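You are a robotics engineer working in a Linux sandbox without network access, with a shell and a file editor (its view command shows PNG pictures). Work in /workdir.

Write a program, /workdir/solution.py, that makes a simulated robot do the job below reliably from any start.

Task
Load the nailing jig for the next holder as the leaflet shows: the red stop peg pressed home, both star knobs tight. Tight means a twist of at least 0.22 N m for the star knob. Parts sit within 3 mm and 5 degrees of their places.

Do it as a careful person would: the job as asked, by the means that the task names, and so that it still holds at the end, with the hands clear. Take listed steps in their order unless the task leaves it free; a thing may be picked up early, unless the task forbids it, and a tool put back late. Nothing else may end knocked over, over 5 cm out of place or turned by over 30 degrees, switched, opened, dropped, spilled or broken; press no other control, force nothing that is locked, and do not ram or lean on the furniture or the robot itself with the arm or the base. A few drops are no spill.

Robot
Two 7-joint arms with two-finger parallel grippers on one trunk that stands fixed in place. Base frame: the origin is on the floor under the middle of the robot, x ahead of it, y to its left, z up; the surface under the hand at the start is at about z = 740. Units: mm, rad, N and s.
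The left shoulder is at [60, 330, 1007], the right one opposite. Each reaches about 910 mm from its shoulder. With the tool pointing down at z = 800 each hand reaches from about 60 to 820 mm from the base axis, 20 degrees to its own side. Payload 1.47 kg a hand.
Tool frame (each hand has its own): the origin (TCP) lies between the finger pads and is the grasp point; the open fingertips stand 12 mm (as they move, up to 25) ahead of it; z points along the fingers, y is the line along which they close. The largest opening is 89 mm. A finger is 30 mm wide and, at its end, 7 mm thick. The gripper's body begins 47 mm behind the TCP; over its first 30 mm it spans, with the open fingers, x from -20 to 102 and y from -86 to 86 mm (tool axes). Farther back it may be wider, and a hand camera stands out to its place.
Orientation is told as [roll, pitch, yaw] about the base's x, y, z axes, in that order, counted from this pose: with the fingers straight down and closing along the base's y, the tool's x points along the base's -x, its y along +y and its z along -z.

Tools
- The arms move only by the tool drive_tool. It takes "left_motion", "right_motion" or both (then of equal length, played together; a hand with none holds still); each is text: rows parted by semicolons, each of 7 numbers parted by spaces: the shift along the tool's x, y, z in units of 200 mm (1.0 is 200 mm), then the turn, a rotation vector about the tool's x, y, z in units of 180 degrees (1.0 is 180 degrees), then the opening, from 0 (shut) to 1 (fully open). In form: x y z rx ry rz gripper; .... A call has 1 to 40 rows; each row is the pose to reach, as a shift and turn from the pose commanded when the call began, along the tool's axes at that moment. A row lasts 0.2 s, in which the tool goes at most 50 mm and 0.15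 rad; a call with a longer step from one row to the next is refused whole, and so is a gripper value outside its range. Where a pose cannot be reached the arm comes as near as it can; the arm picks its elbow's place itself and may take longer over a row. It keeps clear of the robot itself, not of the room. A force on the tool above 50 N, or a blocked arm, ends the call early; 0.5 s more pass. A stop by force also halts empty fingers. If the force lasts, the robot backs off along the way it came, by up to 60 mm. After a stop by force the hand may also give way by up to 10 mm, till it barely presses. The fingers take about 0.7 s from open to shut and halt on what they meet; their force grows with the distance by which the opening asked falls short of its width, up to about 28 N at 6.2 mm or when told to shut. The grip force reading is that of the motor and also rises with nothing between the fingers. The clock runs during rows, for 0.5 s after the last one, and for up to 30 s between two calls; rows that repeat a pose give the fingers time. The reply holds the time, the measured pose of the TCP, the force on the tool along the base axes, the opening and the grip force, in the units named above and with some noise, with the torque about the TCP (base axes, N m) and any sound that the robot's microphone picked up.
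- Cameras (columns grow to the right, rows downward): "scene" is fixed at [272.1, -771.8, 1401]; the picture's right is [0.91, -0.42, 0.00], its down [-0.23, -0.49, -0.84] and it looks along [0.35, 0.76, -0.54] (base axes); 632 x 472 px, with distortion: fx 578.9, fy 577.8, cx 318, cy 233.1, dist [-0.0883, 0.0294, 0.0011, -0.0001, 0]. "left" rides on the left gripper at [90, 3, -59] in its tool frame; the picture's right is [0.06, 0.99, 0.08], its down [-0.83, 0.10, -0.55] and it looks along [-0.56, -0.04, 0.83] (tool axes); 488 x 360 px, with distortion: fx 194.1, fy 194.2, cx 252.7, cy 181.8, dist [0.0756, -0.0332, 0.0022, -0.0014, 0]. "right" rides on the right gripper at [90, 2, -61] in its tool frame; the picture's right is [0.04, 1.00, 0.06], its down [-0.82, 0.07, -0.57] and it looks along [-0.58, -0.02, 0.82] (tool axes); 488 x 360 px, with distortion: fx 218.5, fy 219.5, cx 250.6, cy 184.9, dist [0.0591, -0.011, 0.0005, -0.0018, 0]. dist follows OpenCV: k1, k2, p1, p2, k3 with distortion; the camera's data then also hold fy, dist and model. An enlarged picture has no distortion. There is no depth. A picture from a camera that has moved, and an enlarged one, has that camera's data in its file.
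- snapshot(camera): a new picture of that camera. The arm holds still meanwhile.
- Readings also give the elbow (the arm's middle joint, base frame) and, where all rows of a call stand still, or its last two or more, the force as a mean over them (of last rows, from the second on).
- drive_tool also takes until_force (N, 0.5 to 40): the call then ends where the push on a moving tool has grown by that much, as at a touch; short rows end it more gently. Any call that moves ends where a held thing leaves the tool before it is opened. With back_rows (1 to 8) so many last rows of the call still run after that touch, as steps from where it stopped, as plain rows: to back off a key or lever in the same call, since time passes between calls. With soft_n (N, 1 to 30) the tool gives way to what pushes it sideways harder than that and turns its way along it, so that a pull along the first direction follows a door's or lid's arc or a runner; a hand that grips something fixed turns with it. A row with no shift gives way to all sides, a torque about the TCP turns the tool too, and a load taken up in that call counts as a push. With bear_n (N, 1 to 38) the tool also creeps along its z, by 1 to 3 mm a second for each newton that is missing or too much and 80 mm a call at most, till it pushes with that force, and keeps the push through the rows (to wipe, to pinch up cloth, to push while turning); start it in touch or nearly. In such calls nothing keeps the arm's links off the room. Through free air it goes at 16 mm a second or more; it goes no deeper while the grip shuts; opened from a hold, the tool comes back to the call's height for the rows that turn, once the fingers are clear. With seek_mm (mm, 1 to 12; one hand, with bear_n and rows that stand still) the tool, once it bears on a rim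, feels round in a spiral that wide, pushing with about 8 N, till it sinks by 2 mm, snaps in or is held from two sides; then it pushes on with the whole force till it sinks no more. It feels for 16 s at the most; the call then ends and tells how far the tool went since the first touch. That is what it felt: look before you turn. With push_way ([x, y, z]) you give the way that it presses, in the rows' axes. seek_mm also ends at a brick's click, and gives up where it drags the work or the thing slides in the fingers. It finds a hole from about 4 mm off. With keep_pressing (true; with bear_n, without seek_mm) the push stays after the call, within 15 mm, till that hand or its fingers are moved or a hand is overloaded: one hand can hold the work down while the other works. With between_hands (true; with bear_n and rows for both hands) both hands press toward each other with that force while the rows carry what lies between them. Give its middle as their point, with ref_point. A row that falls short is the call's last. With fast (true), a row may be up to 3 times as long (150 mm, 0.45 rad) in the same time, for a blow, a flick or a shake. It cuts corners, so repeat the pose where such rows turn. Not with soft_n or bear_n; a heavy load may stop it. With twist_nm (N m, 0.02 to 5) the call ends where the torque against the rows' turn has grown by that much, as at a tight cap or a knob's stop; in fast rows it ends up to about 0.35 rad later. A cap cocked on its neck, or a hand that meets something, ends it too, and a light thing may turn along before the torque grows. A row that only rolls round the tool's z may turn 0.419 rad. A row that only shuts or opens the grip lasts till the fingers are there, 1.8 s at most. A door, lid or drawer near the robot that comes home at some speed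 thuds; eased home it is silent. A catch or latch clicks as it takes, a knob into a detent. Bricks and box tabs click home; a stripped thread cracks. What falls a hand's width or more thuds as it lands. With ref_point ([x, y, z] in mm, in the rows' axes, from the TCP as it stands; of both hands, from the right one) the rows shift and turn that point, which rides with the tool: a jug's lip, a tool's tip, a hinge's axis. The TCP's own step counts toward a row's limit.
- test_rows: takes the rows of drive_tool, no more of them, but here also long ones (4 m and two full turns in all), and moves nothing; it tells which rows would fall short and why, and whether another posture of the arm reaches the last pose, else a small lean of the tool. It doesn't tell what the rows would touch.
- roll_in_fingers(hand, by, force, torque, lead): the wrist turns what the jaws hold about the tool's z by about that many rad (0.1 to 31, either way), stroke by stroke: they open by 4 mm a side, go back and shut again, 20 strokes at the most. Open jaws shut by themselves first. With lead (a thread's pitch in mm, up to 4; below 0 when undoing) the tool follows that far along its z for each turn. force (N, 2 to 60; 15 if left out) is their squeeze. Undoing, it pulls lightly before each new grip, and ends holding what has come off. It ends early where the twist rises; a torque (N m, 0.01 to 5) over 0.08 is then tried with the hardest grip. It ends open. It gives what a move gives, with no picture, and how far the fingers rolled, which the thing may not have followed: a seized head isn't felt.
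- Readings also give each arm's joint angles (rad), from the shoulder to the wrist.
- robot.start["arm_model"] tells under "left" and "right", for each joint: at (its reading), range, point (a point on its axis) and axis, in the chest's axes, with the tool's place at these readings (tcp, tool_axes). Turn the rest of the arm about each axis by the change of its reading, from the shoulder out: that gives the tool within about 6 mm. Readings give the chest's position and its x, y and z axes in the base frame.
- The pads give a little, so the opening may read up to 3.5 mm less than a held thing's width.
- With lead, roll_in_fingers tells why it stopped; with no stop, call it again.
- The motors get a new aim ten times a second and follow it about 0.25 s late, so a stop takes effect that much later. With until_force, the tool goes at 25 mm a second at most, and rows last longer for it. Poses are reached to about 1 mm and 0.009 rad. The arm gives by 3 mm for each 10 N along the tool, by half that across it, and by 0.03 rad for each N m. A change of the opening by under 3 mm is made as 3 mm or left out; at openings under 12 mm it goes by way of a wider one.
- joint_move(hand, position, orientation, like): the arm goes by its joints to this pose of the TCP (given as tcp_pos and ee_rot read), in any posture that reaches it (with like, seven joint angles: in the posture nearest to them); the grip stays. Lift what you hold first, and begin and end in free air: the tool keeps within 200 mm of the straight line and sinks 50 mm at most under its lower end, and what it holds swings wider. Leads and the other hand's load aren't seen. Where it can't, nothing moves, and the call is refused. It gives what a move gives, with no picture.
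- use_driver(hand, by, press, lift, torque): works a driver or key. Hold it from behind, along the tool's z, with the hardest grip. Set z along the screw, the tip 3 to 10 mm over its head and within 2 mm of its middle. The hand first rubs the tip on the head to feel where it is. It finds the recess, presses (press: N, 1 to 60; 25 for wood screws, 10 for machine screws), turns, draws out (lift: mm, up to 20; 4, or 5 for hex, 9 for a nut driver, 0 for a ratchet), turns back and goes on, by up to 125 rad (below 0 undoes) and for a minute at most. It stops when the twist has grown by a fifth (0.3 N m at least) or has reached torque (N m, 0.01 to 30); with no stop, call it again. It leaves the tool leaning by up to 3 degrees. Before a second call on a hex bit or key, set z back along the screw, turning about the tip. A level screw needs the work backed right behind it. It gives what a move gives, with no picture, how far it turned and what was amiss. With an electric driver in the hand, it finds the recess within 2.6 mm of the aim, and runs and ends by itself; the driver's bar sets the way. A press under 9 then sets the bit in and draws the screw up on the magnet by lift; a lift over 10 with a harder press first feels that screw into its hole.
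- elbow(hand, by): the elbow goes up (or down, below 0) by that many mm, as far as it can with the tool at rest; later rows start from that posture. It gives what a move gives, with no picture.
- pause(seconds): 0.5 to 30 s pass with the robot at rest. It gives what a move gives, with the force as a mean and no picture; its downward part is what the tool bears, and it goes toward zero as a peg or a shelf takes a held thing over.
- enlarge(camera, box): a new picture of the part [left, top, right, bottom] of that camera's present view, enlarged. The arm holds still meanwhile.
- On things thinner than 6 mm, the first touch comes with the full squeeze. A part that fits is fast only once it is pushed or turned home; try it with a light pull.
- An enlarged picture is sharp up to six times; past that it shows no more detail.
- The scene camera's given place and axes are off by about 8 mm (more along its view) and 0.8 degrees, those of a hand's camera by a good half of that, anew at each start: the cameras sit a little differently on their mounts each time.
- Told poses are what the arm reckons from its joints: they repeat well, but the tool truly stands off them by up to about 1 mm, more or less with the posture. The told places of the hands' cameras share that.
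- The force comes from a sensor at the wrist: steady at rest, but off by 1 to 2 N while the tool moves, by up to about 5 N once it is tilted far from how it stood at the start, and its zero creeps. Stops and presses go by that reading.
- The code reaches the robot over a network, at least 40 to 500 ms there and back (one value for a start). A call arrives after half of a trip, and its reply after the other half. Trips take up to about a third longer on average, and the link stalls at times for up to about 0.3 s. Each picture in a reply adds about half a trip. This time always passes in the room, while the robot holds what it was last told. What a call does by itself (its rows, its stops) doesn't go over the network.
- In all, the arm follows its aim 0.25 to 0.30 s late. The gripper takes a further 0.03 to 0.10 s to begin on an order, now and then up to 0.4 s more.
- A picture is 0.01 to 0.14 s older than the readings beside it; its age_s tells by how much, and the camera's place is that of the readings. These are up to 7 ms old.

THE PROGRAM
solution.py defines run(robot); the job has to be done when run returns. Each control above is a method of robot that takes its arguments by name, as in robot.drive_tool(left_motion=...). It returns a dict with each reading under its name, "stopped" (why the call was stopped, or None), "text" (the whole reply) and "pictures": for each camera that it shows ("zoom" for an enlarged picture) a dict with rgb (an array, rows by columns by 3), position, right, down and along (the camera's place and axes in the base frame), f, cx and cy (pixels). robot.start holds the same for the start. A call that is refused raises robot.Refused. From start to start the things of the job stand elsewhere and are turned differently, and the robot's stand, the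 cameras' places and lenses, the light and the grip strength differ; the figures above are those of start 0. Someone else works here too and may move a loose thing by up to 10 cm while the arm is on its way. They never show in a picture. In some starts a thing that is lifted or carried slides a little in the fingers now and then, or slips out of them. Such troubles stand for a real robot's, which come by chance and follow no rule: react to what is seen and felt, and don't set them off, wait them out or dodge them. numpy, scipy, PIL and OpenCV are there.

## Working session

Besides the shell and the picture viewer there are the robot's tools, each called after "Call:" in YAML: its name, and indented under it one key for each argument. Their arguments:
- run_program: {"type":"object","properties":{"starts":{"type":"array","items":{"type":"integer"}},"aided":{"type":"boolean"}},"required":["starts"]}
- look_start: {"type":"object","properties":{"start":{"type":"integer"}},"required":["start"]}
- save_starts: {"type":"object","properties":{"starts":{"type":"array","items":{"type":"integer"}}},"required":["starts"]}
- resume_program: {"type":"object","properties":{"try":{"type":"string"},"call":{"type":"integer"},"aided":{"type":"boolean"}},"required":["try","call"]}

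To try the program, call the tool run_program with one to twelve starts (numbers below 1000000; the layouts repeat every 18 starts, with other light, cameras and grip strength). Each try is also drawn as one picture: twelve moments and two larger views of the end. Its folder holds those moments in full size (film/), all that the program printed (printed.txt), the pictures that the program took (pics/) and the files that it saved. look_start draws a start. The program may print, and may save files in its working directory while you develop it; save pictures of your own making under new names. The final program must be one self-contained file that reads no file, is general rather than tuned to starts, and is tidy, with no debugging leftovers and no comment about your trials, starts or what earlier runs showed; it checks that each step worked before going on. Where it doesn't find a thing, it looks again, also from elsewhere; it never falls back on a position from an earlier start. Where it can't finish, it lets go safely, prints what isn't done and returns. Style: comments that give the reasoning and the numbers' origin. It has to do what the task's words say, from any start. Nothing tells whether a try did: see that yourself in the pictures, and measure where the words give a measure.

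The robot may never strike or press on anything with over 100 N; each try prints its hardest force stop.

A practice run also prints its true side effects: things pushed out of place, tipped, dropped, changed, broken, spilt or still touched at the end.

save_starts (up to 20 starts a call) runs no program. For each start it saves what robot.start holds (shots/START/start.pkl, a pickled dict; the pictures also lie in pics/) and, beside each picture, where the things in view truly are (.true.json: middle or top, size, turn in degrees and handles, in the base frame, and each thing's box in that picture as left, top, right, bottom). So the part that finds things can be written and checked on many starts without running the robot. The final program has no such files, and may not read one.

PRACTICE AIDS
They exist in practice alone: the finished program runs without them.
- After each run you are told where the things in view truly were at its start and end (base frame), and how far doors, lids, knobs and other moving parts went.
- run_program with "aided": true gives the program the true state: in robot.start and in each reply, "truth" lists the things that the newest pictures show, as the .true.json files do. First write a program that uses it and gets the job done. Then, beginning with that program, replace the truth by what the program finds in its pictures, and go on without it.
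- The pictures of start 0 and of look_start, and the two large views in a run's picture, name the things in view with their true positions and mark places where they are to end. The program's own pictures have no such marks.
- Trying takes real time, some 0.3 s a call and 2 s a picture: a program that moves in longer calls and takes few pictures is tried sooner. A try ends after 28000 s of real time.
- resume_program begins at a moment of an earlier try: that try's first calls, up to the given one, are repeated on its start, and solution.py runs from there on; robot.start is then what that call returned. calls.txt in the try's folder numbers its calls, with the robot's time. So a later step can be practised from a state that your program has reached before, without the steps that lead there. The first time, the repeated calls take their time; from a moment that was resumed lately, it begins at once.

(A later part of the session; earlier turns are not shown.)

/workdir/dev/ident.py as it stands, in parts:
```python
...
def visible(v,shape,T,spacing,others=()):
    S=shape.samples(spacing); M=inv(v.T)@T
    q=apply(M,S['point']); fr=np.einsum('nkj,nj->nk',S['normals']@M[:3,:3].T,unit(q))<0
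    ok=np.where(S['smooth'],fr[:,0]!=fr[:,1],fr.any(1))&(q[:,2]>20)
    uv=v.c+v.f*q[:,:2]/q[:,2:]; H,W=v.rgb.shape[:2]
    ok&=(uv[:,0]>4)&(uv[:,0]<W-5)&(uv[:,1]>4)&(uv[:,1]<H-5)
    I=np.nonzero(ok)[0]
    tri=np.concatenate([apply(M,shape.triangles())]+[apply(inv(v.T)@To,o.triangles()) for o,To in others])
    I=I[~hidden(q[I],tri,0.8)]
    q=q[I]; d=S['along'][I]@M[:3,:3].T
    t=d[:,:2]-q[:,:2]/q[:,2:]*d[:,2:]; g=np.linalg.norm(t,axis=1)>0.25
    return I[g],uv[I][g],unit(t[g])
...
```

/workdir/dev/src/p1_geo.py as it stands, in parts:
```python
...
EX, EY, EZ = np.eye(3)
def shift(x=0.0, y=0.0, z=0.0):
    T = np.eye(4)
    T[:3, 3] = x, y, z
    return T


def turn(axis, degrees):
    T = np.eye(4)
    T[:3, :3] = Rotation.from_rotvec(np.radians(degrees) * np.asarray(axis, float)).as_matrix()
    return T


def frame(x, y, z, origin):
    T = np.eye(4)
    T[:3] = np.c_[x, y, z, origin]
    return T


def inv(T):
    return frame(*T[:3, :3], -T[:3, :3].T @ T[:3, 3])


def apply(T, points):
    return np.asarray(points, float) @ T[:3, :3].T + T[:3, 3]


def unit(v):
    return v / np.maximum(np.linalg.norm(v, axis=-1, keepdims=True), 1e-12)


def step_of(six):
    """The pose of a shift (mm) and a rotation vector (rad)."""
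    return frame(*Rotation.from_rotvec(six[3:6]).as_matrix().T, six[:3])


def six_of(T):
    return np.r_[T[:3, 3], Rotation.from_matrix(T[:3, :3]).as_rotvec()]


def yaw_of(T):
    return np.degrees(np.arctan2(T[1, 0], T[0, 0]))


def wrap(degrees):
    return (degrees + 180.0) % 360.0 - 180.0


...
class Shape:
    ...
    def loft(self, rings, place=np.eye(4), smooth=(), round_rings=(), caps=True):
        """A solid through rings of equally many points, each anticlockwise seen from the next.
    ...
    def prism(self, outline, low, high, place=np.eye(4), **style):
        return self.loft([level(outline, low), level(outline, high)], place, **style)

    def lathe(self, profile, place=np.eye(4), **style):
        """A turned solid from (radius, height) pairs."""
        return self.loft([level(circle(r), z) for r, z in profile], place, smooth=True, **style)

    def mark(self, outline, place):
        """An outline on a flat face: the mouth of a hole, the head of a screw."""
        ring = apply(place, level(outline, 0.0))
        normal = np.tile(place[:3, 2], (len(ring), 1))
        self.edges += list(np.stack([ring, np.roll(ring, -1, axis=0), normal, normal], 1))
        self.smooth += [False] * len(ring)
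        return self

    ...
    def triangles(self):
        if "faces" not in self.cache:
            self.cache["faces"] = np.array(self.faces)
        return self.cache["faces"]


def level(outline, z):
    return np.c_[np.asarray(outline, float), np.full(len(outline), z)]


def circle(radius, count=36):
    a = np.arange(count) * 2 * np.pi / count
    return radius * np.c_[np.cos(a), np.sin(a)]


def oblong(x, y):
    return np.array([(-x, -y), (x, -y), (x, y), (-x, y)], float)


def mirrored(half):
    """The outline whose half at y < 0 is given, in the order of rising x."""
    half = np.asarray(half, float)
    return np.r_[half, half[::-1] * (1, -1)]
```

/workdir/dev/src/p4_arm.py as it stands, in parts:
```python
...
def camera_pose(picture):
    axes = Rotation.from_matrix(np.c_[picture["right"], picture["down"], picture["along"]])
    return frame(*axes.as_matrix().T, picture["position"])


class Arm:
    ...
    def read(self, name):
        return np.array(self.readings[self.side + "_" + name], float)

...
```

View /workdir/dev/a.png

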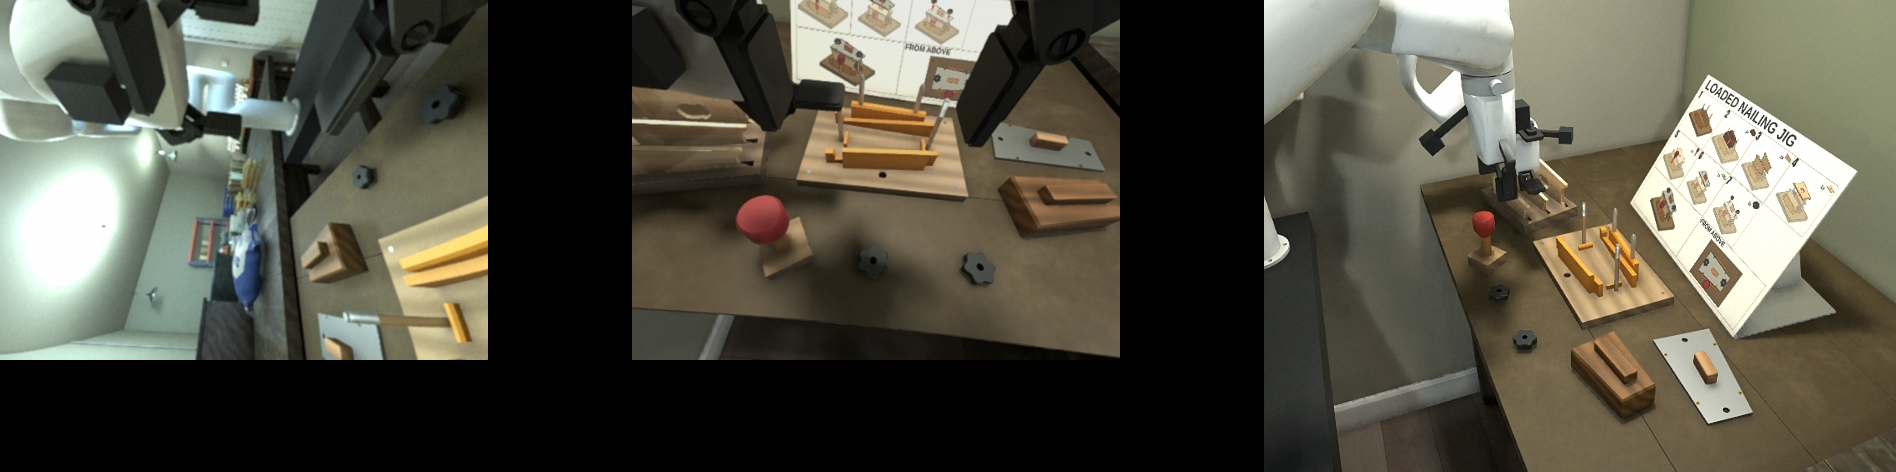

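```bash
cd /workdir/dev; cat > src/p2_shapes.py <<'E'


# --------------------------------------------------------------------------
# The things. Sizes are measured from enlarged pictures; all things share one scale, which is
# found anew on the jig. Tapered parts have x toward the narrow end, and z up.
# --------------------------------------------------------------------------
UPRIGHT = frame(EX, EZ, -EY, [0, 0, 0])    # stands an outline up in the x-z plane
ACROSS = frame(EY, EZ, EX, [0, 0, 0])      # stands it up in the y-z plane
TAPER = 4.72                               # of the jig, core, face slat and guide, each side
PLATE_THICK = 18.3
STUD_X, STUD_TOP = 72.6, 96.2
PEG_HOLE = (0.0, -62.8)
SLAT_THICK = 7.26
SIDE_TOP = 73.35                           # the side slats' level edge, over the plate
SIDE_TAPER, SIDE_HALF, FACE_HALF = 3.6, 27.99, 41.89
CORE_BODY, CORE_TOP, CORE_HANDLE = 40.3, 59.0, 21.6
GUIDE_THICK, GUIDE_TOP, GUIDE_HANDLE = 6.0, 28.0, 18.0
KNOB_TOP = 17.1
PEG_TOP, PEG_HEAD, PEG_TIP = 84.1, 39.4, 13.0     # from its shoulder, which rests on the hole's rim
BLOCK_TOP = 21.8
SLOT_PITCH, SLOT_FLOOR = 45.47, 8.0


def side_frame(side):
    """Along the core's flank, on the far (+1) or the near (-1) side of the jig."""
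    return shift(0, side * 33.75, 0) @ turn(EZ, -side * TAPER)


def jig_shape():
    """Origin: the middle of the plate's top; y runs toward the two pins."""
    shape = Shape().prism(oblong(125.87, 85.81), -PLATE_THICK, 0)
    for x, y in oblong(111.05, 70.71):
        shape.mark(circle(3.09), shift(x, y, 0.3))
    shape.mark(circle(6.09), shift(*PEG_HOLE, 0))
    ramp = [(-75.73, 0), (78.23, 0), (78.23, 27.21), (-75.73, 7.82)]
    stop = [(-89.15, 0), (-75.67, 0), (-75.67, 17.94), (-78.02, 23.15), (-89.15, 23.15)]
    fence = np.array([(8.62, 0), (18.56, 0), (18.56, 38.34), (10.82, 38.34), (8.62, 34.2)])
    core_stop = np.array([(61.14, 0), (66.72, 0), (66.72, 9.07), (63.0, 9.07), (61.14, 5.87)])
    for s in (-1, 1):
        shape.prism(ramp, *sorted([0, -s * 8.75]), side_frame(s) @ UPRIGHT)
        shape.prism(stop, *sorted([s * 0.77, -s * 9.41]), side_frame(s) @ UPRIGHT)
        shape.prism((fence * (s, 1))[::s], -62.9, 62.16, side_frame(s) @ ACROSS)
        shape.prism((core_stop * (s, 1))[::s], -14.17, 14.17, UPRIGHT)
        shape.lathe([(3.85, 0), (3.85, STUD_TOP - 1.9), (3.02, STUD_TOP)], shift(s * STUD_X))
    for along in (-46.58, 44.5):
        shape.lathe([(3.98, 35.3), (3.98, 83.7), (1.5, 89.0)],
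                    side_frame(1) @ shift(along, 12.94), round_rings=(0, 1))
    return shape


def tapered(length, width, degrees=TAPER):
    rise = np.tan(np.radians(degrees)) * length
    return mirrored([(-length, -width - rise), (length, -width + rise)])


def add_handle(shape, length, width, low, high, radius):
    """A bar with rounded corners and top edges."""
    def ring(inset, z):
        arc = np.radians([0, 30, 60, 90])
        return level(np.concatenate([
            corner + (radius - inset) * np.c_[np.cos(arc + a), np.sin(arc + a)]
            for corner, a in zip(oblong(length - radius, width - radius),
                                 np.radians([180, 270, 0, 90]))]), z)
    rings = [ring(0, low)] + [ring(radius * i, high - radius * d) for i, d in
                              ((0, 1), (0.134, 0.5), (0.5, 0.134), (0.95, 0))]
    return shape.loft(rings, smooth=range(16), round_rings=(1, 2, 4))


def core_shape():
    rings = [level(tapered(60.52 - inset, 33.43 - inset), z)
             for inset, z in ((1.9, 0), (0, 3.5), (0, CORE_BODY - 4.1), (2.0, CORE_BODY))]
    return add_handle(Shape().loft(rings), 40.42, CORE_HANDLE / 2, CORE_BODY, CORE_TOP, 2.4)


def guide_shape():
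    shape = Shape().prism(tapered(86.75, 41.5), 0, GUIDE_THICK)
    for s in (-1, 1):
        shape.mark(circle(4.62), shift(s * STUD_X, 0, GUIDE_THICK))
        for t in (-1, 1):
            shape.mark(circle(2.93), shift(s * 50.43, t * (37.59 - s * 4.15), GUIDE_THICK + 0.2))
    return add_handle(shape, 24.0, GUIDE_HANDLE / 2, GUIDE_THICK, GUIDE_TOP, 3.0)


def slat_shape(length, width, degrees, ears, notch_x, notch_y):
    """A tapered board with a notch in each end; origin in its middle, z through its thickness."""
    (_, wide), (_, narrow) = tapered(length, width, degrees)[:2]
    outline = mirrored([(notch_x[0], -notch_y[0]), (-length, wide + ears[0]), (-length, wide),
                        (length, narrow), (length, narrow + ears[1]), (notch_x[1], -notch_y[1])])
    return Shape().prism(outline, -SLAT_THICK / 2, SLAT_THICK / 2)


def knob_shape():
    """Six lobes, one of them along x."""
    def star(inset, z):
        radius = 17.2 + 1.83 * np.cos(np.arange(72) * np.pi / 6) - inset
        return level(radius[:, None] * circle(1.0, 72), z)
    shape = Shape().loft([star(0, 5.6), star(0, KNOB_TOP - 1.2), star(0.8, KNOB_TOP)], smooth=True)
    return shape.mark(circle(4.36), shift(0, 0, KNOB_TOP)).lathe([(9.0, 0), (9.0, 5.6)])


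def peg_shape():
    profile = [(9.06, 0), (9.06, 42.7), (PEG_HEAD / 2, 58.75), (PEG_HEAD / 2, 80.9), (17.3, PEG_TOP)]
    return Shape().lathe(profile, round_rings=(2,)).lathe([(6.0, -PEG_TIP), (6.0, 0)])


def rack_shape():
    shape = Shape().prism(oblong(93.1, 65.69), 0, 23.6)
    for slot in (-1, 0, 1):
        shape.mark(oblong(83.04, 4.73), shift(0, slot * SLOT_PITCH, 23.6))
    return shape


def tip_ahead(opening):
    """How far the fingertips stand ahead of the TCP: each swings on a 55 mm link."""
    return 12.0 + np.sqrt(55.0 ** 2 - (opening / 2 - 8.935) ** 2) - 42.04


def finger_shape(opening):
    """Pad, plate and rib of both fingers, in the tool frame."""
    def blade(width, end, radius):
        arc = np.radians([0, 30, 60, 90])
        corner = np.c_[width - radius * (1 - np.cos(arc)), end - radius * (1 - np.sin(arc))]
        return np.r_[[(-width, -44), (width, -44)], corner, corner[::-1] * (-1, 1)]
    shape = Shape()
    for half_turn in (0, 180):
        place = turn(EZ, half_turn) @ shift(0, -opening / 2, tip_ahead(opening)) @ UPRIGHT
        for outline, inner, outer in ((blade(14.57, -1.09, 2.7), 0, 1.97),
                                      (blade(15.89, 0, 3.6), 1.97, 6.88),
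                                      (blade(7.93, -8.4, 4.75), 6.88, 10.76)):
            shape.prism(outline, inner, outer, place, smooth=range(2, 10))
    return shape


def hand_shape(opening):
    """Roughly all that lies behind the fingers; it only serves to hide things."""
    root, half = tip_ahead(opening) - 38.0, opening / 2
    shape = Shape()
    for half_turn in (0, 180):
        knuckle = [(half, root), (half + 16, root), (half + 38, root - 24), (60, -80), (0, -80)]
        shape.prism(knuckle[::-1], -18, 18, turn(EZ, half_turn) @ ACROSS)
    return shape.prism(oblong(40, 56), -250, -76)


SHAPES = {
    "jig": jig_shape(), "core": core_shape(), "guide": guide_shape(), "knob": knob_shape(),
    "peg": peg_shape(), "rack": rack_shape(),
    "block": Shape().prism(oblong(26.25, 26.25), 0, BLOCK_TOP),
    "side": slat_shape(76.69, SIDE_HALF, SIDE_TAPER, (3.5, 3.3), (-65.8, 65.8), (17.59, 10.29)),
    "face": slat_shape(79.65, FACE_HALF, TAPER, (5.5, 5.2), (-66.56, 65.91), (27.0, 16.2)),
}
E
cat > src/p3_vision.py <<'E'


# --------------------------------------------------------------------------
# Seeing. Colours change from start to start, so things are known by their edges alone.
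# --------------------------------------------------------------------------
class Body:
    """A shape at a pose: in the base frame, or in the tool frame of the arm that carries it."""

    def __init__(self, shape, pose, scale=1.0, arm=None):
        self.shape, self.pose, self.scale, self.arm = shape, pose, scale, arm

    def matrix(self, view):
        """From the shape's own coordinates to those of the view's camera."""
        if self.arm is view.arm:
            T = inv(view.arm.mount @ view.arm.fix) @ self.pose
        else:
            T = inv(view.camera) @ (view.tools[self.arm] @ self.pose if self.arm else self.pose)
        return T @ np.diag([self.scale] * 3 + [1.0])


class View:
    """An enlarged picture, with the hands as they stood when it was taken."""

    def __init__(self, picture, arm, arms):
        self.arm, self.told = arm, camera_pose(picture)
        self.tools = {other: other.tool for other in arms}
        self.slack = np.eye(4)             # how far the arm truly stood off its told pose
        self.f, self.centre = picture["f"], np.array([picture["cx"], picture["cy"]])
        self.rgb = np.asarray(picture["rgb"])
        # The square root evens out contrast and grain between bright and dark parts.
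        self.image = cv2.GaussianBlur(np.sqrt(255.0 * (self.rgb.astype(np.float32) + 4)), (0, 0), 0.8)
        self.grain = float(np.median(np.linalg.norm(self.image[2:] - self.image[:-2], axis=2))) / 2
        self.fingers = Body(finger_shape(arm.opening), np.eye(4), arm=arm)
        self.screens = [Body(hand_shape(other.opening), np.eye(4), arm=other) for other in arms]
        self.screens += [Body(finger_shape(other.opening), np.eye(4), arm=other)
                         for other in arms if other is not arm]

    @property
    def camera(self):
        return self.told @ self.slack @ self.arm.fix

    def visible(self, body, others, spacing):
        """The body's edge points that show: in its own frame, the camera's, and the picture's."""
        samples, T = body.shape.samples(spacing), body.matrix(self)
        q = apply(T, samples["point"])
        at = self.centre + self.f * q[:, :2] / np.maximum(q[:, 2:], 1.0)
        along = samples["along"] @ T[:3, :3].T
        along = along[:, :2] - q[:, :2] / np.maximum(q[:, 2:], 1.0) * along[:, 2:]
        shown = np.flatnonzero(
            faces_us(samples, q @ T[:3, :3]) & (q[:, 2] > 20) & (np.linalg.norm(along, axis=1) > 0.25)
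            & np.all((at > 4) & (at < np.array(self.rgb.shape[1::-1]) - 5), axis=1))
        cover = {body, self.fingers, *others, *self.screens}
        faces = np.concatenate([apply(b.matrix(self), b.shape.triangles()) for b in cover])
        shown = shown[~hidden(q[shown], faces)]
        return samples["point"][shown], q[shown], at[shown], unit(along[shown])

    def edges_near(self, at, along, reach):
        """Colour steps across each edge point, within reach px: their offsets and strengths 0..1."""
        normal = np.c_[-along[:, 1], along[:, 0]]
        offsets = np.arange(-reach - 2.0, reach + 2.5)
        profile = 0.0
        for aside in (-2, 0, 2):
            grid = ((at + aside * along)[:, None] + offsets[:, None] * normal[:, None]).astype(np.float32)
            profile += cv2.remap(self.image, grid, None, cv2.INTER_CUBIC, borderMode=cv2.BORDER_REPLICATE)
        slope = np.linalg.norm(profile[:, 2:] - profile[:, :-2], axis=2) / 6
        before, peak, after = slope[:, :-2], slope[:, 1:-1], slope[:, 2:]
        strength = np.clip((peak - 1.2 * self.grain) / (4 * self.grain + 4), 0, 1)
        strength *= (peak > before) & (peak >= after)
        place = offsets[2:-2] + 0.5 * (before - after) / np.minimum(before - 2 * peak + after, -1e-6)
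        return normal, place, strength


def faces_us(samples, rays):
    """An edge shows if one of its faces does; on a rounded surface, if just one does."""
    front = np.einsum("nkj,nj->nk", samples["normals"], rays) < 0
    return np.where(samples["smooth"], front[:, 0] != front[:, 1], front.any(1))


def hidden(points, faces):
    """Which points (camera frame) lie more than 0.8 mm behind one of the triangles."""
    normal = np.cross(faces[:, 1] - faces[:, 0], faces[:, 2] - faces[:, 0])
    faces = faces[(normal * faces[:, 0]).sum(1) < -1e-3]
    if not len(faces) or not len(points):
        return np.zeros(len(points), bool)
    solve = np.linalg.inv(faces.transpose(0, 2, 1)).astype(np.float32)
    a, b, c = (points.astype(np.float32) @ solve[:, i].T for i in range(3))
    behind = a + b + c > 1 + 0.8 / np.linalg.norm(points, axis=1, keepdims=True)
    return ((a >= 0) & (b >= 0) & (c >= 0) & behind).any(1)


def spread(mm, degrees):
    """How uncertain a pose is, along and about its own axes."""
    return np.r_[np.ones(3) * mm, np.radians(np.ones(3) * degrees)]


def fit(views, free, others=(), reaches=(3, 2, 1.2, 0.8), calibrate=False, spacing=1.5):
    """Move the free bodies {body: spread} until their edges lie on those of the pictures.

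    Others only hide them. Reaches tell, round by round, how many mm away an edge is looked for.
    The first view's told pose counts as true. With calibrate, the first body's scale and the
    camera's place on the hand are fitted too, helped by the fingers, whose place is known.
    """
    bodies = list(free)
    stands = {}
    for view in views:
        stands.setdefault((view.arm, *np.round(view.told[:3, 3] / 8)), []).append(view)
    stands = list(stands.values())
    # Told poses are good to about 0.5 mm; the camera's mount to 5 mm and 0.5 degrees.
    prior = np.concatenate([free[body] for body in bodies]
                           + [spread(0.5, 0.08) if k else spread(1e-4, 1e-5) for k in range(len(stands))]
                           + [np.r_[spread(5.0, 0.5), 0.05] * (1.0 if calibrate else 1e-5)])
    total = np.zeros(len(prior))
    for reach in reaches:
        rows, places, strengths = [], [], []
        for k, stand in enumerate(stands):
            for view in stand:
                for i, body in enumerate(bodies + [view.fingers] * calibrate):
                    own, q, at, along = view.visible(body, [*bodies, *others], spacing)
                    if len(q) < 4:
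                        continue
                    mm = np.median(q[:, 2]) / view.f
                    normal, place, strength = view.edges_near(at, along, int(max(3, reach / mm + 1)))
                    # How far an edge moves across itself, in mm, when its point moves.
                    pull = np.c_[normal, -(normal * q[:, :2]).sum(1) / q[:, 2]] * view.f * mm / q[:, 2:]
                    by_camera = -np.c_[pull, np.cross(q, pull)]
                    J = np.zeros((len(q), len(prior)))
                    J[:, -7:-1] = by_camera
                    if body.arm is not view.arm:
                        J[:, 6 * (len(bodies) + k):][:, :6] = by_camera
                    if i < len(bodies):
                        pull = pull @ body.matrix(view)[:3, :3]
                        J[:, 6 * i:][:, :6] = np.c_[pull / body.scale, np.cross(own, pull)]
                        J[:, -1] = (pull * own).sum(1) * (i == 0)
                    best = np.argsort(-strength * np.exp(-0.5 * (place * mm / reach) ** 2), axis=1)[:, :3]
                    rows.append(J)
                    places.append(np.take_along_axis(place, best, 1) * mm)
                    strengths.append(np.take_along_axis(strength, best, 1))
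        if not rows:
            return
        J, places, strengths = (np.concatenate(v) for v in (rows, places, strengths))
        step, every = np.zeros(len(prior)), np.arange(len(J))
        for width in np.geomspace(reach / 2, reach / 5, 6):
            # Each point takes its likeliest edge; far ones count less as the width shrinks.
            misses = places - (J @ step)[:, None]
            weights = strengths / (1 + (misses / width) ** 2) ** 2
            pick = weights.argmax(1)
            weight = weights[every, pick] * spacing / (15 * width ** 2)   # 15 mm of edge err alike
            step += np.linalg.solve((J.T * weight) @ J + np.diag(prior ** -2.0),
                                    J.T @ (weight * misses[every, pick]) - (total + step) / prior ** 2)
        total += step
        for i, body in enumerate(bodies):
            body.pose = body.pose @ step_of(step[6 * i:])
        for k, stand in enumerate(stands):
            for view in stand:
                view.slack = view.slack @ step_of(step[6 * (len(bodies) + k):])
        if calibrate:
            views[0].arm.fix = views[0].arm.fix @ step_of(step[-7:])
            bodies[0].scale *= 1 + step[-1]


def support(views, body, others=(), spacing=1.5):
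    """How well the pictures bear a body out, 0..1: the edge strength found on its edges, less
    what is found beside them, as on any grained surface."""
    found, count = 0.0, 0
    for view in views:
        _, q, at, along = view.visible(body, others, spacing)
        if len(q):
            near = np.maximum(0.35 * view.f / q[:, 2:], 0.8)
            _, place, strength = view.edges_near(at, along, int(4 * near.max() + 1))
            on = (strength * (np.abs(place) < near)).max(1)
            beside = (strength * (np.abs(np.abs(place) - 3.5 * near) < near / 2)).max(1)
            found, count = found + np.sum(on - 0.5 * beside), count + len(q)
    return found / (count + 20.0 / spacing)      # a mere 20 mm of edge prove little


def search(view, body, yaws, low, high, count):
    """The best count places for a body that lies as it does, anywhere between two corners (x, y).

    The edges that it shows from above are slid over top views of the picture, one top view for
    each height, and score where they meet edges of the same direction.
    """
    cell, bins = 2.0, 12
    rest = body.pose @ np.diag([body.scale] * 3 + [1.0])
    rest[:2, 3] = 0.0
    samples = body.shape.samples(2.0)
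    points, along = apply(rest, samples["point"]), unit(samples["along"] @ rest[:3, :3].T)
    eye = np.array([0.0, 0.0, rest[2, 3] + 400.0])
    shown = np.flatnonzero(faces_us(samples, (points - eye) @ rest[:3, :3]) & (np.abs(along[:, 2]) < 0.3))
    shown = shown[~hidden(points[shown] - eye, apply(rest, body.shape.triangles()) - eye)]
    shown = shown[::len(shown) // 200 + 1]
    points, along = points[shown], along[shown]
    rim = int(np.linalg.norm(points[:, :2], axis=1).max() / cell) + 2
    nx, ny = ((np.asarray(high) - low) / cell).astype(int) + 1
    spots = np.array([points[:, :2] @ turn(EZ, yaw)[:2, :2].T for yaw in yaws]) / cell
    spots = np.round(spots).astype(int) + rim
    headings = np.degrees(np.arctan2(along[:, 1], along[:, 0])) + np.asarray(yaws)[:, None]
    headings = np.round(headings * bins / 180).astype(int) % bins
    heights = np.round(points[:, 2] / 3)
    lens = np.array([[view.f, 0, view.centre[0]], [0, view.f, view.centre[1]], [0, 0, 1]])
    image = cv2.GaussianBlur(view.image, (0, 0), max(0.3, 0.3 * cell * view.f / 400))
    scores = np.zeros((len(yaws), ny, nx), np.float32)
    for height in np.unique(heights):
        layer = np.flatnonzero(heights == height)
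        corner = np.r_[np.asarray(low) - rim * cell, points[layer, 2].mean(), 1.0]
        warp = lens @ (inv(view.camera) @ np.c_[[cell, 0, 0, 0], [0, cell, 0, 0], corner])[:3]
        top = cv2.warpPerspective(image, warp, (nx + 2 * rim, ny + 2 * rim), borderValue=[np.nan] * 3,
                                  flags=cv2.INTER_LINEAR | cv2.WARP_INVERSE_MAP)
        gx, gy = (np.nan_to_num(cv2.Sobel(top, -1, *d) / 8) for d in ((1, 0), (0, 1)))
        double = ((gx * gx - gy * gy).sum(2) + 2j * (gx * gy).sum(2)).astype(np.complex64)
        size = np.abs(double) + 1e-6
        weight = np.sqrt(size) / (np.sqrt(size) + 6.0)
        # cos^8 of the angle between the edges, less its mean.
        answers = [weight * ((0.5 - 0.5 * (double * np.complex64(np.exp(-2j * np.pi * k / bins))).real / size) ** 4 - 0.27)
                   for k in range(bins)]
        for score, spot, heading in zip(scores, spots[:, layer], headings[:, layer]):
            for (x, y), k in zip(spot, heading):
                score += answers[k][y:y + ny, x:x + nx]
    found = []
    for _ in range(count):
        k, y, x = np.unravel_index(scores.argmax(), scores.shape)
        pose = turn(EZ, yaws[k]) @ body.pose
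        pose[:2, 3] = np.asarray(low) + cell * np.array([x, y])
        found.append((scores[k, y, x] / len(points), pose))
        alike = np.abs(wrap(np.asarray(yaws) - yaws[k])) < 40
        scores[alike, max(y - 5, 0):y + 6, max(x - 5, 0):x + 6] = -np.inf
    return found
E
cat > off.py <<'E'
# offline helpers: rebuild Views from saved shots
import pickle,time,json,sys
exec(''.join(open('/workdir/dev/src/'+f).read() for f in('p1_geo.py','p2_shapes.py','p3_vision.py','p4_arm.py')))
from util import mont
np.set_printoptions(precision=2,suppress=True,linewidth=170)
class FA:
    def __init__(s,side): s.side=side; s.fix=np.eye(4); s.mount=None
def load(path):
    S=pickle.load(open(path,'rb')); arms={h:FA(h) for h in('left','right')}; out=[]
    for d in S:
        for h,a in arms.items(): a.tool=d['tools'][h]; a.opening=d['openings'][h]
        a=arms[d['hand']]
        if a.mount is None: a.mount=inv(a.tool)@camera_pose(d)
        v=View(d,a,list(arms.values())); v.tag=d['tag']; out.append(v)
    return arms,out
def draw(v,bodies,sc=1,others=()):
    im=cv2.resize((255*(v.rgb/255)**.8).astype(np.uint8),None,fx=sc,fy=sc,interpolation=cv2.INTER_CUBIC)
    for b in bodies:
        _,q,uv,t=v.visible(b,[*bodies,*others],2.)
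        for p in (uv+.5)*sc-.5: cv2.circle(im,(int(p[0]*16),int(p[1]*16)),8,(0,255,255),-1,cv2.LINE_AA,4)
    return im
def truth(i):
    T={}
    for c in ('scene','left','right'):
        for t in json.load(open(f'/workdir/shots/{i}/pics/000_{c}.true.json'))['things']: T[(t['name'],)+tuple(t['centre'])]=t
    return list(T.values())
E
cat > t.py <<'E'
from off import *
ims=[]
for i in range(13):
    arms,V=load(f'../runs/00{6 if i==1 else 7}_start{i}/shots.pkl')
    for h,a in arms.items():
        t0=time.time()
        sv=[v for v in V if v.arm is a and v.tag=='survey'][0]
        best=[]
        for sc in (.93,.97,1.01):
            jig=Body(SHAPES['jig'],shift(0,0,760),sc)
            best+=[(s,sc,p) for s,p in search(sv,jig,np.arange(-110,-69,2.),(560,-160),(760,120),2)]
        best.sort(key=lambda b:-b[0]); s,sc,p=best[0]
        jig=Body(SHAPES['jig'],p,sc); t1=time.time()
        fit([sv],{jig:spread([5,5,8],[.5,.5,2])},reaches=(6,4,3),spacing=4)
        s1=support([sv],jig,spacing=3)
        vs=[v for v in V if v.arm is a and v.tag=='jig']
        own=[v for v in V if v.arm is a and v.tag=='own']
        fit(vs+own,{jig:spread(10,[.2,.2,2])},reaches=(10,7,5,3,2,1.2,.8),calibrate=True,spacing=2.5)
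        f=six_of(a.fix)
        print(i,h,'%.2f %.2f'%(s,best[-1][0]),sc,p[:3,3],'s1 %.2f'%s1,'->',jig.pose[:3,3],'%.2f'%yaw_of(jig.pose),jig.pose[:2,2]*57.3,'%.4f'%jig.scale,'fix',f[:3],np.degrees(f[3:]),np.array([support([v],jig) for v in vs]+[support([v],v.fingers) for v in own]),'%.1f %.1f'%(t1-t0,time.time()-t1))
E
python t.py
```

```text
0 left 0.35 0.26 1.01 [656.  -2. 760.] s1 0.63 -> [658.06  -6.57 752.72] -91.43 [-0.13 -0.17] 1.0074 fix [ 0.05 -4.01  4.23] [-0.32 -0.29  0.38] [0.8  0.15 0.05 0.6  0.16] 0.4 0.4
0 right 0.39 0.29 0.97 [646. -12. 760.] s1 0.70 -> [645.41  -7.07 769.59] -90.83 [-0.03  0.27] 0.9677 fix [-0.35  3.97 -6.05] [ 0.02  0.2  -0.85] [0.82 0.08 0.16 0.11 0.77] 0.4 0.4
1 left 0.35 0.25 0.93 [674.  30. 760.] s1 0.60 -> [670.88  29.39 758.86] -88.89 [0.02 0.07] 0.9532 fix [ 0.63 -2.92 -2.7 ] [ 0.11 -0.15 -0.15] [0.81 0.78 0.8  0.73 0.74] 0.3 0.4
1 right 0.36 0.25 0.97 [668.  28. 760.] s1 0.66 -> [667.51  25.48 762.01] -89.12 [0.35 0.17] 0.9565 fix [-3.03  2.51  3.66] [ 0.19  0.28 -0.05] [0.82 0.1  0.22 0.2  0.48] 0.4 0.4
2 left 0.39 0.27 0.97 [658.   6. 760.] s1 0.57 -> [657.2    9.97 761.42] -89.55 [-0.1  -0.02] 0.9805 fix [ 4.21 -0.3  -3.57] [ 0.13 -0.07 -0.03] [0.79 0.78 0.78 0.63 0.79] 0.4 0.4
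2 right 0.38 0.26 1.01 [652.  12. 760.] s1 0.74 -> [651.72   9.65 757.96] -89.81 [0.16 0.21] 0.9913 fix [ 1.02 -0.27  9.03] [ 0.13 -0.05  0.  ] [0.79 0.1  0.13 0.2  0.2 ] 0.4 0.4
3 left 0.34 0.24 0.93 [656.  18. 760.] s1 0.67 -> [655.66  24.9  752.92] -89.00 [ 0.11 -0.01] 0.9489 fix [ 5.   -5.88  4.64] [-0.04  0.37 -0.26] [0.76 0.77 0.82 0.66 0.73] 0.4 0.4
3 right 0.36 0.26 0.93 [648.  26. 760.] s1 0.67 -> [647.28  24.05 759.73] -88.50 [0.51 0.05] 0.9281 fix [-1.96 -3.01  4.67] [ 0.23 -0.28  0.16] [0.8  0.06 0.11 0.12 0.18] 0.3 0.4
4 left 0.34 0.22 0.97 [670. -64. 760.] s1 0.61 -> [670.57 -62.82 763.64] -96.38 [-0.3  -0.06] 0.9806 fix [ 3.94 -0.23 -4.2 ] [-0.3  -0.04  0.07] [0.8  0.09 0.15 0.52 0.12] 0.3 0.4
4 right 0.33 0.27 0.97 [678. -66. 760.] s1 0.62 -> [676.14 -67.1  756.39] -96.28 [-0.04  0.07] 0.9874 fix [-4.63 -0.14  0.63] [0.59 0.48 0.26] [0.83 0.86 0.83 0.75 0.71] 0.3 0.4
5 left 0.38 0.24 0.97 [666. -34. 760.] s1 0.72 -> [661.24 -23.79 760.04] -93.02 [ 0.06 -0.01] 0.9615 fix [-0.   -2.42  2.88] [0.13 0.53 0.07] [0.82 0.07 0.41 0.18 0.71] 0.4 0.4
5 right 0.38 0.26 0.93 [660. -28. 760.] s1 0.70 -> [663.59 -21.96 757.98] -93.02 [ 0.08 -0.03] 0.9553 fix [ 0.98  0.97 -5.75] [-0.01  0.03  0.04] [0.8  0.83 0.82 0.66 0.71] 0.3 0.4
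6 left 0.30 0.21 0.93 [662.  46. 760.] s1 0.65 -> [673.6   39.35 749.09] -87.91 [ 0.11 -0.09] 0.9410 fix [-0.28  3.84 -7.21] [ 0.08 -0.24 -0.06] [0.8  0.76 0.86 0.55 0.76] 0.4 0.4
6 right 0.35 0.24 0.93 [662.  36. 760.] s1 0.60 -> [660.23  34.44 761.63] -87.82 [ 0.09 -0.29] 0.9295 fix [ 0.77  1.73 -0.82] [ 0.22 -0.16 -0.1 ] [0.82 0.04 0.09 0.13 0.11] 0.3 0.4
7 left 0.39 0.26 0.93 [686. -16. 760.] s1 0.66 -> [684.3  -16.72 758.48] -91.39 [-0.19  0.09] 0.9262 fix [ 0.14 -1.12 -0.85] [-0.03 -0.22  0.48] [0.81 0.12 0.1  0.52 0.11] 0.4 0.3
7 right 0.33 0.23 0.93 [676. -26. 760.] s1 0.63 -> [683.68 -14.37 745.34] -91.27 [-0.52  0.11] 0.9259 fix [ 1.31 -4.44  1.13] [-0.49  0.1  -0.22] [0.8  0.15 0.11 0.11 0.1 ] 0.3 0.3
8 left 0.40 0.27 0.97 [660.   0. 760.] s1 0.62 -> [663.46  -3.27 748.61] -90.09 [ 0.02 -0.1 ] 0.9940 fix [ 0.04 -2.4   3.19] [-0.18 -0.24  0.07] [0.38 0.11 0.27 0.63 0.7 ] 0.3 0.4
8 right 0.44 0.29 0.93 [650.   0. 760.] s1 0.66 -> [651.47   4.56 764.  ] -90.06 [0.21 0.01] 0.9357 fix [ 2.98  2.98 -3.34] [0.06 0.11 0.13] [0.78 0.85 0.81 0.76 0.66] 0.3 0.4
9 left 0.33 0.24 1.01 [652. -62. 760.] s1 0.68 -> [647.89 -60.77 761.3 ] -96.01 [ 0.08 -0.02] 1.0204 fix [-3.2   0.27  4.79] [0.21 0.03 0.05] [0.83 0.84 0.77 0.76 0.82] 0.3 0.3
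9 right 0.38 0.27 1.01 [650. -64. 760.] s1 0.75 -> [646.51 -60.23 763.67] -95.88 [0.13 0.07] 1.0117 fix [ 4.09 -0.34  1.88] [0.21 0.22 0.09] [0.79 0.83 0.82 0.76 0.75] 0.3 0.4
10 left 0.40 0.25 0.97 [662.  32. 760.] s1 0.66 -> [660.48  29.68 756.76] -88.42 [0.05 0.06] 0.9797 fix [ 2.68 -3.77  1.37] [-0.15 -0.41  0.46] [0.36 0.24 0.77 0.14 0.14] 0.4 0.4
10 right 0.33 0.22 0.97 [654.  34. 760.] s1 0.66 -> [651.96  28.19 765.14] -88.30 [-0.08  0.22] 0.9573 fix [-0.96  2.56  3.52] [-0.07  0.09 -0.07] [0.77 0.33 0.24 0.13 0.44] 0.3 0.4
11 left 0.33 0.24 0.93 [654. -16. 760.] s1 0.67 -> [661.68 -18.44 744.87] -91.63 [-0.29 -0.17] 0.9296 fix [ 2.18 -3.29  3.8 ] [ 0.09 -0.14 -0.41] [0.75 0.4  0.19 0.14 0.16] 0.3 0.4
11 right 0.37 0.25 0.93 [658. -16. 760.] s1 0.55 -> [659.47 -13.68 753.44] -91.56 [ 0.01 -0.01] 0.9265 fix [-1.11 -2.04  4.09] [-0.15  0.14 -0.19] [0.78 0.8  0.79 0.75 0.7 ] 0.3 0.4
12 left 0.34 0.24 0.93 [642. -30. 760.] s1 0.62 -> [651.55 -40.69 751.18] -94.18 [ 0.04 -0.02] 0.9512 fix [ 1.96  0.92 -4.91] [-0.25 -0.12 -0.19] [0.78 0.8  0.75 0.66 0.8 ] 0.3 0.4
12 right 0.39 0.27 0.93 [642. -40. 760.] s1 0.56 -> [641.24 -37.51 768.3 ] -93.51 [-0.17  0.38] 0.9103 fix [-1.04  2.17  1.44] [ 0.07  0.11 -0.39] [0.77 0.07 0.1  0.49 0.17] 0.3 0.3
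```

```bash
cd /workdir/dev; python - <<'E'
s=open('src/p3_vision.py').read()
s=s.replace("""            bodies[0].scale *= 1 + step[-1]
""","""            for body in bodies[:1]:
                body.scale *= 1 + step[-1]
""")
open('src/p3_vision.py','w').write(s)
E
cat > t.py <<'E'
from off import *
import itertools
def cal(V,a):
    own=[v for v in V if v.arm is a and v.tag=='own']
    tr=[]
    for x,y in itertools.product((-5,0,5),repeat=2):
        a.fix=shift(x,y,0); fit(own,{},reaches=(4,2.5,1.5,.8),calibrate=True)
        tr.append((sum(support([v],v.fingers) for v in own),a.fix))
    tr.sort(key=lambda t:-t[0]); a.fix=tr[0][1]; f0=six_of(a.fix)
    sv=[v for v in V if v.arm is a and v.tag=='survey'][0]
    best=[]
    for sc in (.93,.97,1.01):
        jig=Body(SHAPES['jig'],shift(0,0,758),sc)
        best+=[(s,sc,p) for s,p in search(sv,jig,np.arange(-110,-69,2.),(560,-160),(760,120),2)]
    best.sort(key=lambda b:-b[0]); s,sc,p=best[0]
    jig=Body(SHAPES['jig'],p,sc)
    vs=[v for v in V if v.arm is a and v.tag=='jig']
    views=[sv]+own; log=[]
    fit(views,{jig:spread(10,[.2,.2,2])},reaches=(6,4,3,2),calibrate=True,spacing=2.5)
    for v in vs:
        views.insert(0,v)
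        fit(views,{jig:spread(10,[.2,.2,2])},reaches=(6,4,2.5,1.5,.8),calibrate=True,spacing=2.5)
        log.append(jig.pose[2,3])
    return jig,tr,f0,views,log
if __name__=='__main__':
  for i in range(13):
    arms,V=load(f'../runs/00{6 if i==1 else 7}_start{i}/shots.pkl')
    tz=[t for t in truth(i) if 'guide' in t['name']][0]['foot_top_z'][0]
    for h,a in arms.items():
        t0=time.time()
        jig,tr,f0,views,log=cal(V,a)
        f=six_of(a.fix)
        print(i,h[0],sum(t[0]>tr[0][0]-.1 for t in tr),f0[:3],'->',jig.pose[:3,3],'%.2f'%yaw_of(jig.pose),jig.pose[:2,2]*57.3,'%.4f'%jig.scale,'th %.1f'%((jig.pose[2,3]-tz)/jig.scale),'fix',f[:3],np.degrees(f[3:]),np.array([support([v],jig if v.tag!='own' else v.fingers) for v in views]),'%.1f'%(time.time()-t0))
E
python t.py
```

```text
0 l 1 [ 1.94 -4.69 -1.26] -> [652.18  -4.76 757.19] -91.36 [0.13 0.09] 1.0031 th 17.1 fix [ 2.45 -4.85 -1.1 ] [-0.06 -0.37  0.18] [0.82 0.79 0.8  0.62 0.69 0.77] 1.3
0 r 1 [0.8  4.65 0.07] -> [652.32  -4.53 756.88] -91.49 [ 0.09 -0.  ] 1.0019 th 16.9 fix [ 1.87  4.47 -2.3 ] [ 0.2   0.12 -0.12] [0.79 0.83 0.81 0.7  0.77 0.74] 1.3
1 l 2 [ 0.42 -2.96 -2.71] -> [670.86  29.35 758.22] -88.86 [0.05 0.11] 0.9553 th 18.0 fix [ 0.67 -2.92 -2.72] [ 0.12 -0.16 -0.18] [0.8  0.78 0.81 0.62 0.71 0.74] 1.2
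1 r 2 [1.06 6.21 2.67] -> [672.    28.96 759.4 ] -88.98 [-0.07  0.05] 0.9517 th 19.3 fix [-0.43  3.7   9.77] [-0.18  0.42 -0.08] [0.75 0.81 0.81 0.65 0.72 0.65] 1.1
2 l 1 [ 4.1  -0.3  -3.59] -> [656.88  10.43 761.02] -89.48 [-0.05 -0.01] 0.9817 th 19.4 fix [ 4.13 -0.25 -3.58] [ 0.16 -0.04 -0.08] [0.78 0.78 0.79 0.59 0.62 0.79] 1.1
2 r 1 [-5.2   1.14 -0.06] -> [657.55  10.79 760.69] -89.45 [-0.07 -0.14] 0.9824 th 19.0 fix [-0.39  4.75 12.4 ] [-0.16  0.38 -0.15] [0.78 0.83 0.79 0.72 0.64 0.69] 1.2
3 l 1 [ 5.35 -5.73  4.61] -> [655.3   24.95 752.66] -88.98 [ 0.13 -0.02] 0.9497 th 18.6 fix [ 5.   -5.92  4.68] [-0.04  0.38 -0.28] [0.82 0.77 0.76 0.67 0.66 0.73] 1.2
3 r 2 [-4.5  -2.29  1.8 ] -> [655.63  25.62 751.79] -88.82 [0.08 0.03] 0.9520 th 17.6 fix [-0.85 -1.8   7.92] [-0.25 -0.38  0.43] [0.8  0.83 0.8  0.67 0.76 0.7 ] 1.2
4 l 2 [0.54 1.9  1.93] -> [675.67 -66.52 756.78] -96.65 [-0.01 -0.03] 0.9872 th 18.0 fix [1.02 1.54 2.32] [-0.14 -0.14  0.22] [0.72 0.8  0.78 0.61 0.56 0.77] 1.3
4 r 1 [-4.25 -0.71  0.78] -> [676.19 -66.91 755.86] -96.13 [-0.    0.02] 0.9899 th 17.0 fix [-4.92 -0.09  0.67] [0.63 0.6  0.15] [0.83 0.85 0.83 0.64 0.75 0.69] 1.3
5 l 3 [ 3.08  5.08 -1.84] -> [673.81 -29.94 760.33] -93.09 [-0.17 -0.02] 0.9923 th 19.5 fix [ 2.65  5.68 -3.15] [-0.28  0.51  0.15] [0.16 0.13 0.38 0.71 0.35 0.38] 1.3
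5 r 1 [ 1.38  1.03 -5.82] -> [664.11 -21.09 756.61] -92.97 [ 0.05 -0.08] 0.9604 th 16.3 fix [ 0.99  1.05 -5.81] [0.03 0.02 0.03] [0.82 0.82 0.8  0.7  0.66 0.69] 1.3
6 l 1 [-0.9   0.2  -2.32] -> [673.51  39.34 749.41] -88.01 [ 0.12 -0.02] 0.9400 th 17.5 fix [-0.14  3.82 -7.2 ] [ 0.07 -0.29 -0.03] [0.86 0.76 0.8  0.67 0.53 0.78] 1.3
6 r 3 [-0.01  3.59  2.39] -> [668.08  31.33 756.02] -88.53 [0.04 0.19] 0.9454 th 24.4 fix [1.37 4.79 3.1 ] [ 0.18 -0.81  0.21] [0.2  0.11 0.81 0.6  0.13 0.33] 1.3
7 l 1 [ 1.4  -5.15 -3.92] -> [677.93 -13.48 763.91] -91.20 [-0.01 -0.01] 0.9216 th 19.4 fix [ 1.7  -3.05 -7.55] [ 0.18 -0.03  0.35] [0.76 0.82 0.81 0.68 0.71 0.76] 1.3
7 r 2 [-1.07 -1.38 -1.48] -> [680.99 -16.77 755.71] -91.32 [0.16 0.18] 0.9261 th 10.5 fix [-0.78  3.45 -9.68] [ 0.16 -0.02 -0.22] [0.42 0.17 0.8  0.62 0.56 0.28] 1.3
8 l 1 [-0.27 -1.92  2.88] -> [651.85   4.78 765.13] -90.12 [0.14 0.06] 0.9348 th 18.3 fix [-0.02 -1.64  2.86] [ 0.3  -0.19  0.08] [0.82 0.8  0.81 0.62 0.62 0.7 ] 1.3
8 r 2 [0.17 4.71 2.87] -> [655.15   3.91 756.73] -89.53 [0.27 0.  ] 0.9407 th 9.3 fix [-0.51  4.29  3.39] [ 0.07  0.29 -0.35] [0.37 0.19 0.78 0.63 0.63 0.22] 1.3
9 l 2 [-4.29 -0.52  2.89] -> [647.55 -60.21 762.14] -96.04 [ 0.12 -0.01] 1.0174 th 17.8 fix [-3.16  0.29  4.84] [0.23 0.04 0.06] [0.76 0.84 0.83 0.66 0.74 0.82] 1.2
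9 r 1 [ 4.31 -0.47  1.93] -> [646.21 -60.15 762.53] -95.83 [0.15 0.07] 1.0145 th 18.3 fix [ 4.04 -0.31  1.91] [0.23 0.25 0.06] [0.82 0.83 0.79 0.73 0.74 0.76] 1.2
10 l 1 [-4.04 -2.06  0.32] -> [660.96  26.14 759.92] -88.23 [-0.25 -0.07] 0.9709 th 18.5 fix [-2.8  -4.31  3.13] [-0.64 -0.45  0.36] [0.16 0.14 0.39 0.67 0.45 0.34] 1.3
10 r 3 [-0.25  4.42  0.61] -> [653.94  31.84 758.27] -88.50 [ 0.01 -0.03] 0.9485 th 17.2 fix [ 1.55  1.24 13.32] [0.06 0.21 0.22] [0.76 0.79 0.77 0.66 0.72 0.6 ] 1.2
11 l 1 [ 7.04  0.2  -2.96] -> [659.61 -13.47 753.17] -91.51 [0.11 0.06] 0.9261 th 17.5 fix [ 7.02  0.42 -2.98] [ 0.36 -0.17 -0.66] [0.78 0.71 0.77 0.65 0.72 0.82] 1.2
11 r 1 [-0.91 -1.76  3.92] -> [659.53 -13.38 752.9 ] -91.52 [-0.02  0.01] 0.9272 th 17.2 fix [-1.1  -2.08  4.23] [-0.16  0.16 -0.2 ] [0.79 0.8  0.78 0.53 0.73 0.71] 1.2
12 l 1 [ 1.87  1.24 -5.1 ] -> [651.35 -40.47 752.23] -94.17 [0.05 0.03] 0.9486 th 18.2 fix [ 2.02  0.93 -4.88] [-0.24 -0.14 -0.2 ] [0.75 0.8  0.78 0.59 0.65 0.8 ] 1.2
12 r 2 [-0.3   2.53  0.62] -> [648.3  -38.69 755.99] -94.65 [-0.09  0.16] 0.9546 th 22.0 fix [0.64 2.87 0.1 ] [ 0.15 -0.16  0.72] [0.32 0.18 0.77 0.56 0.52 0.15] 1.2
```

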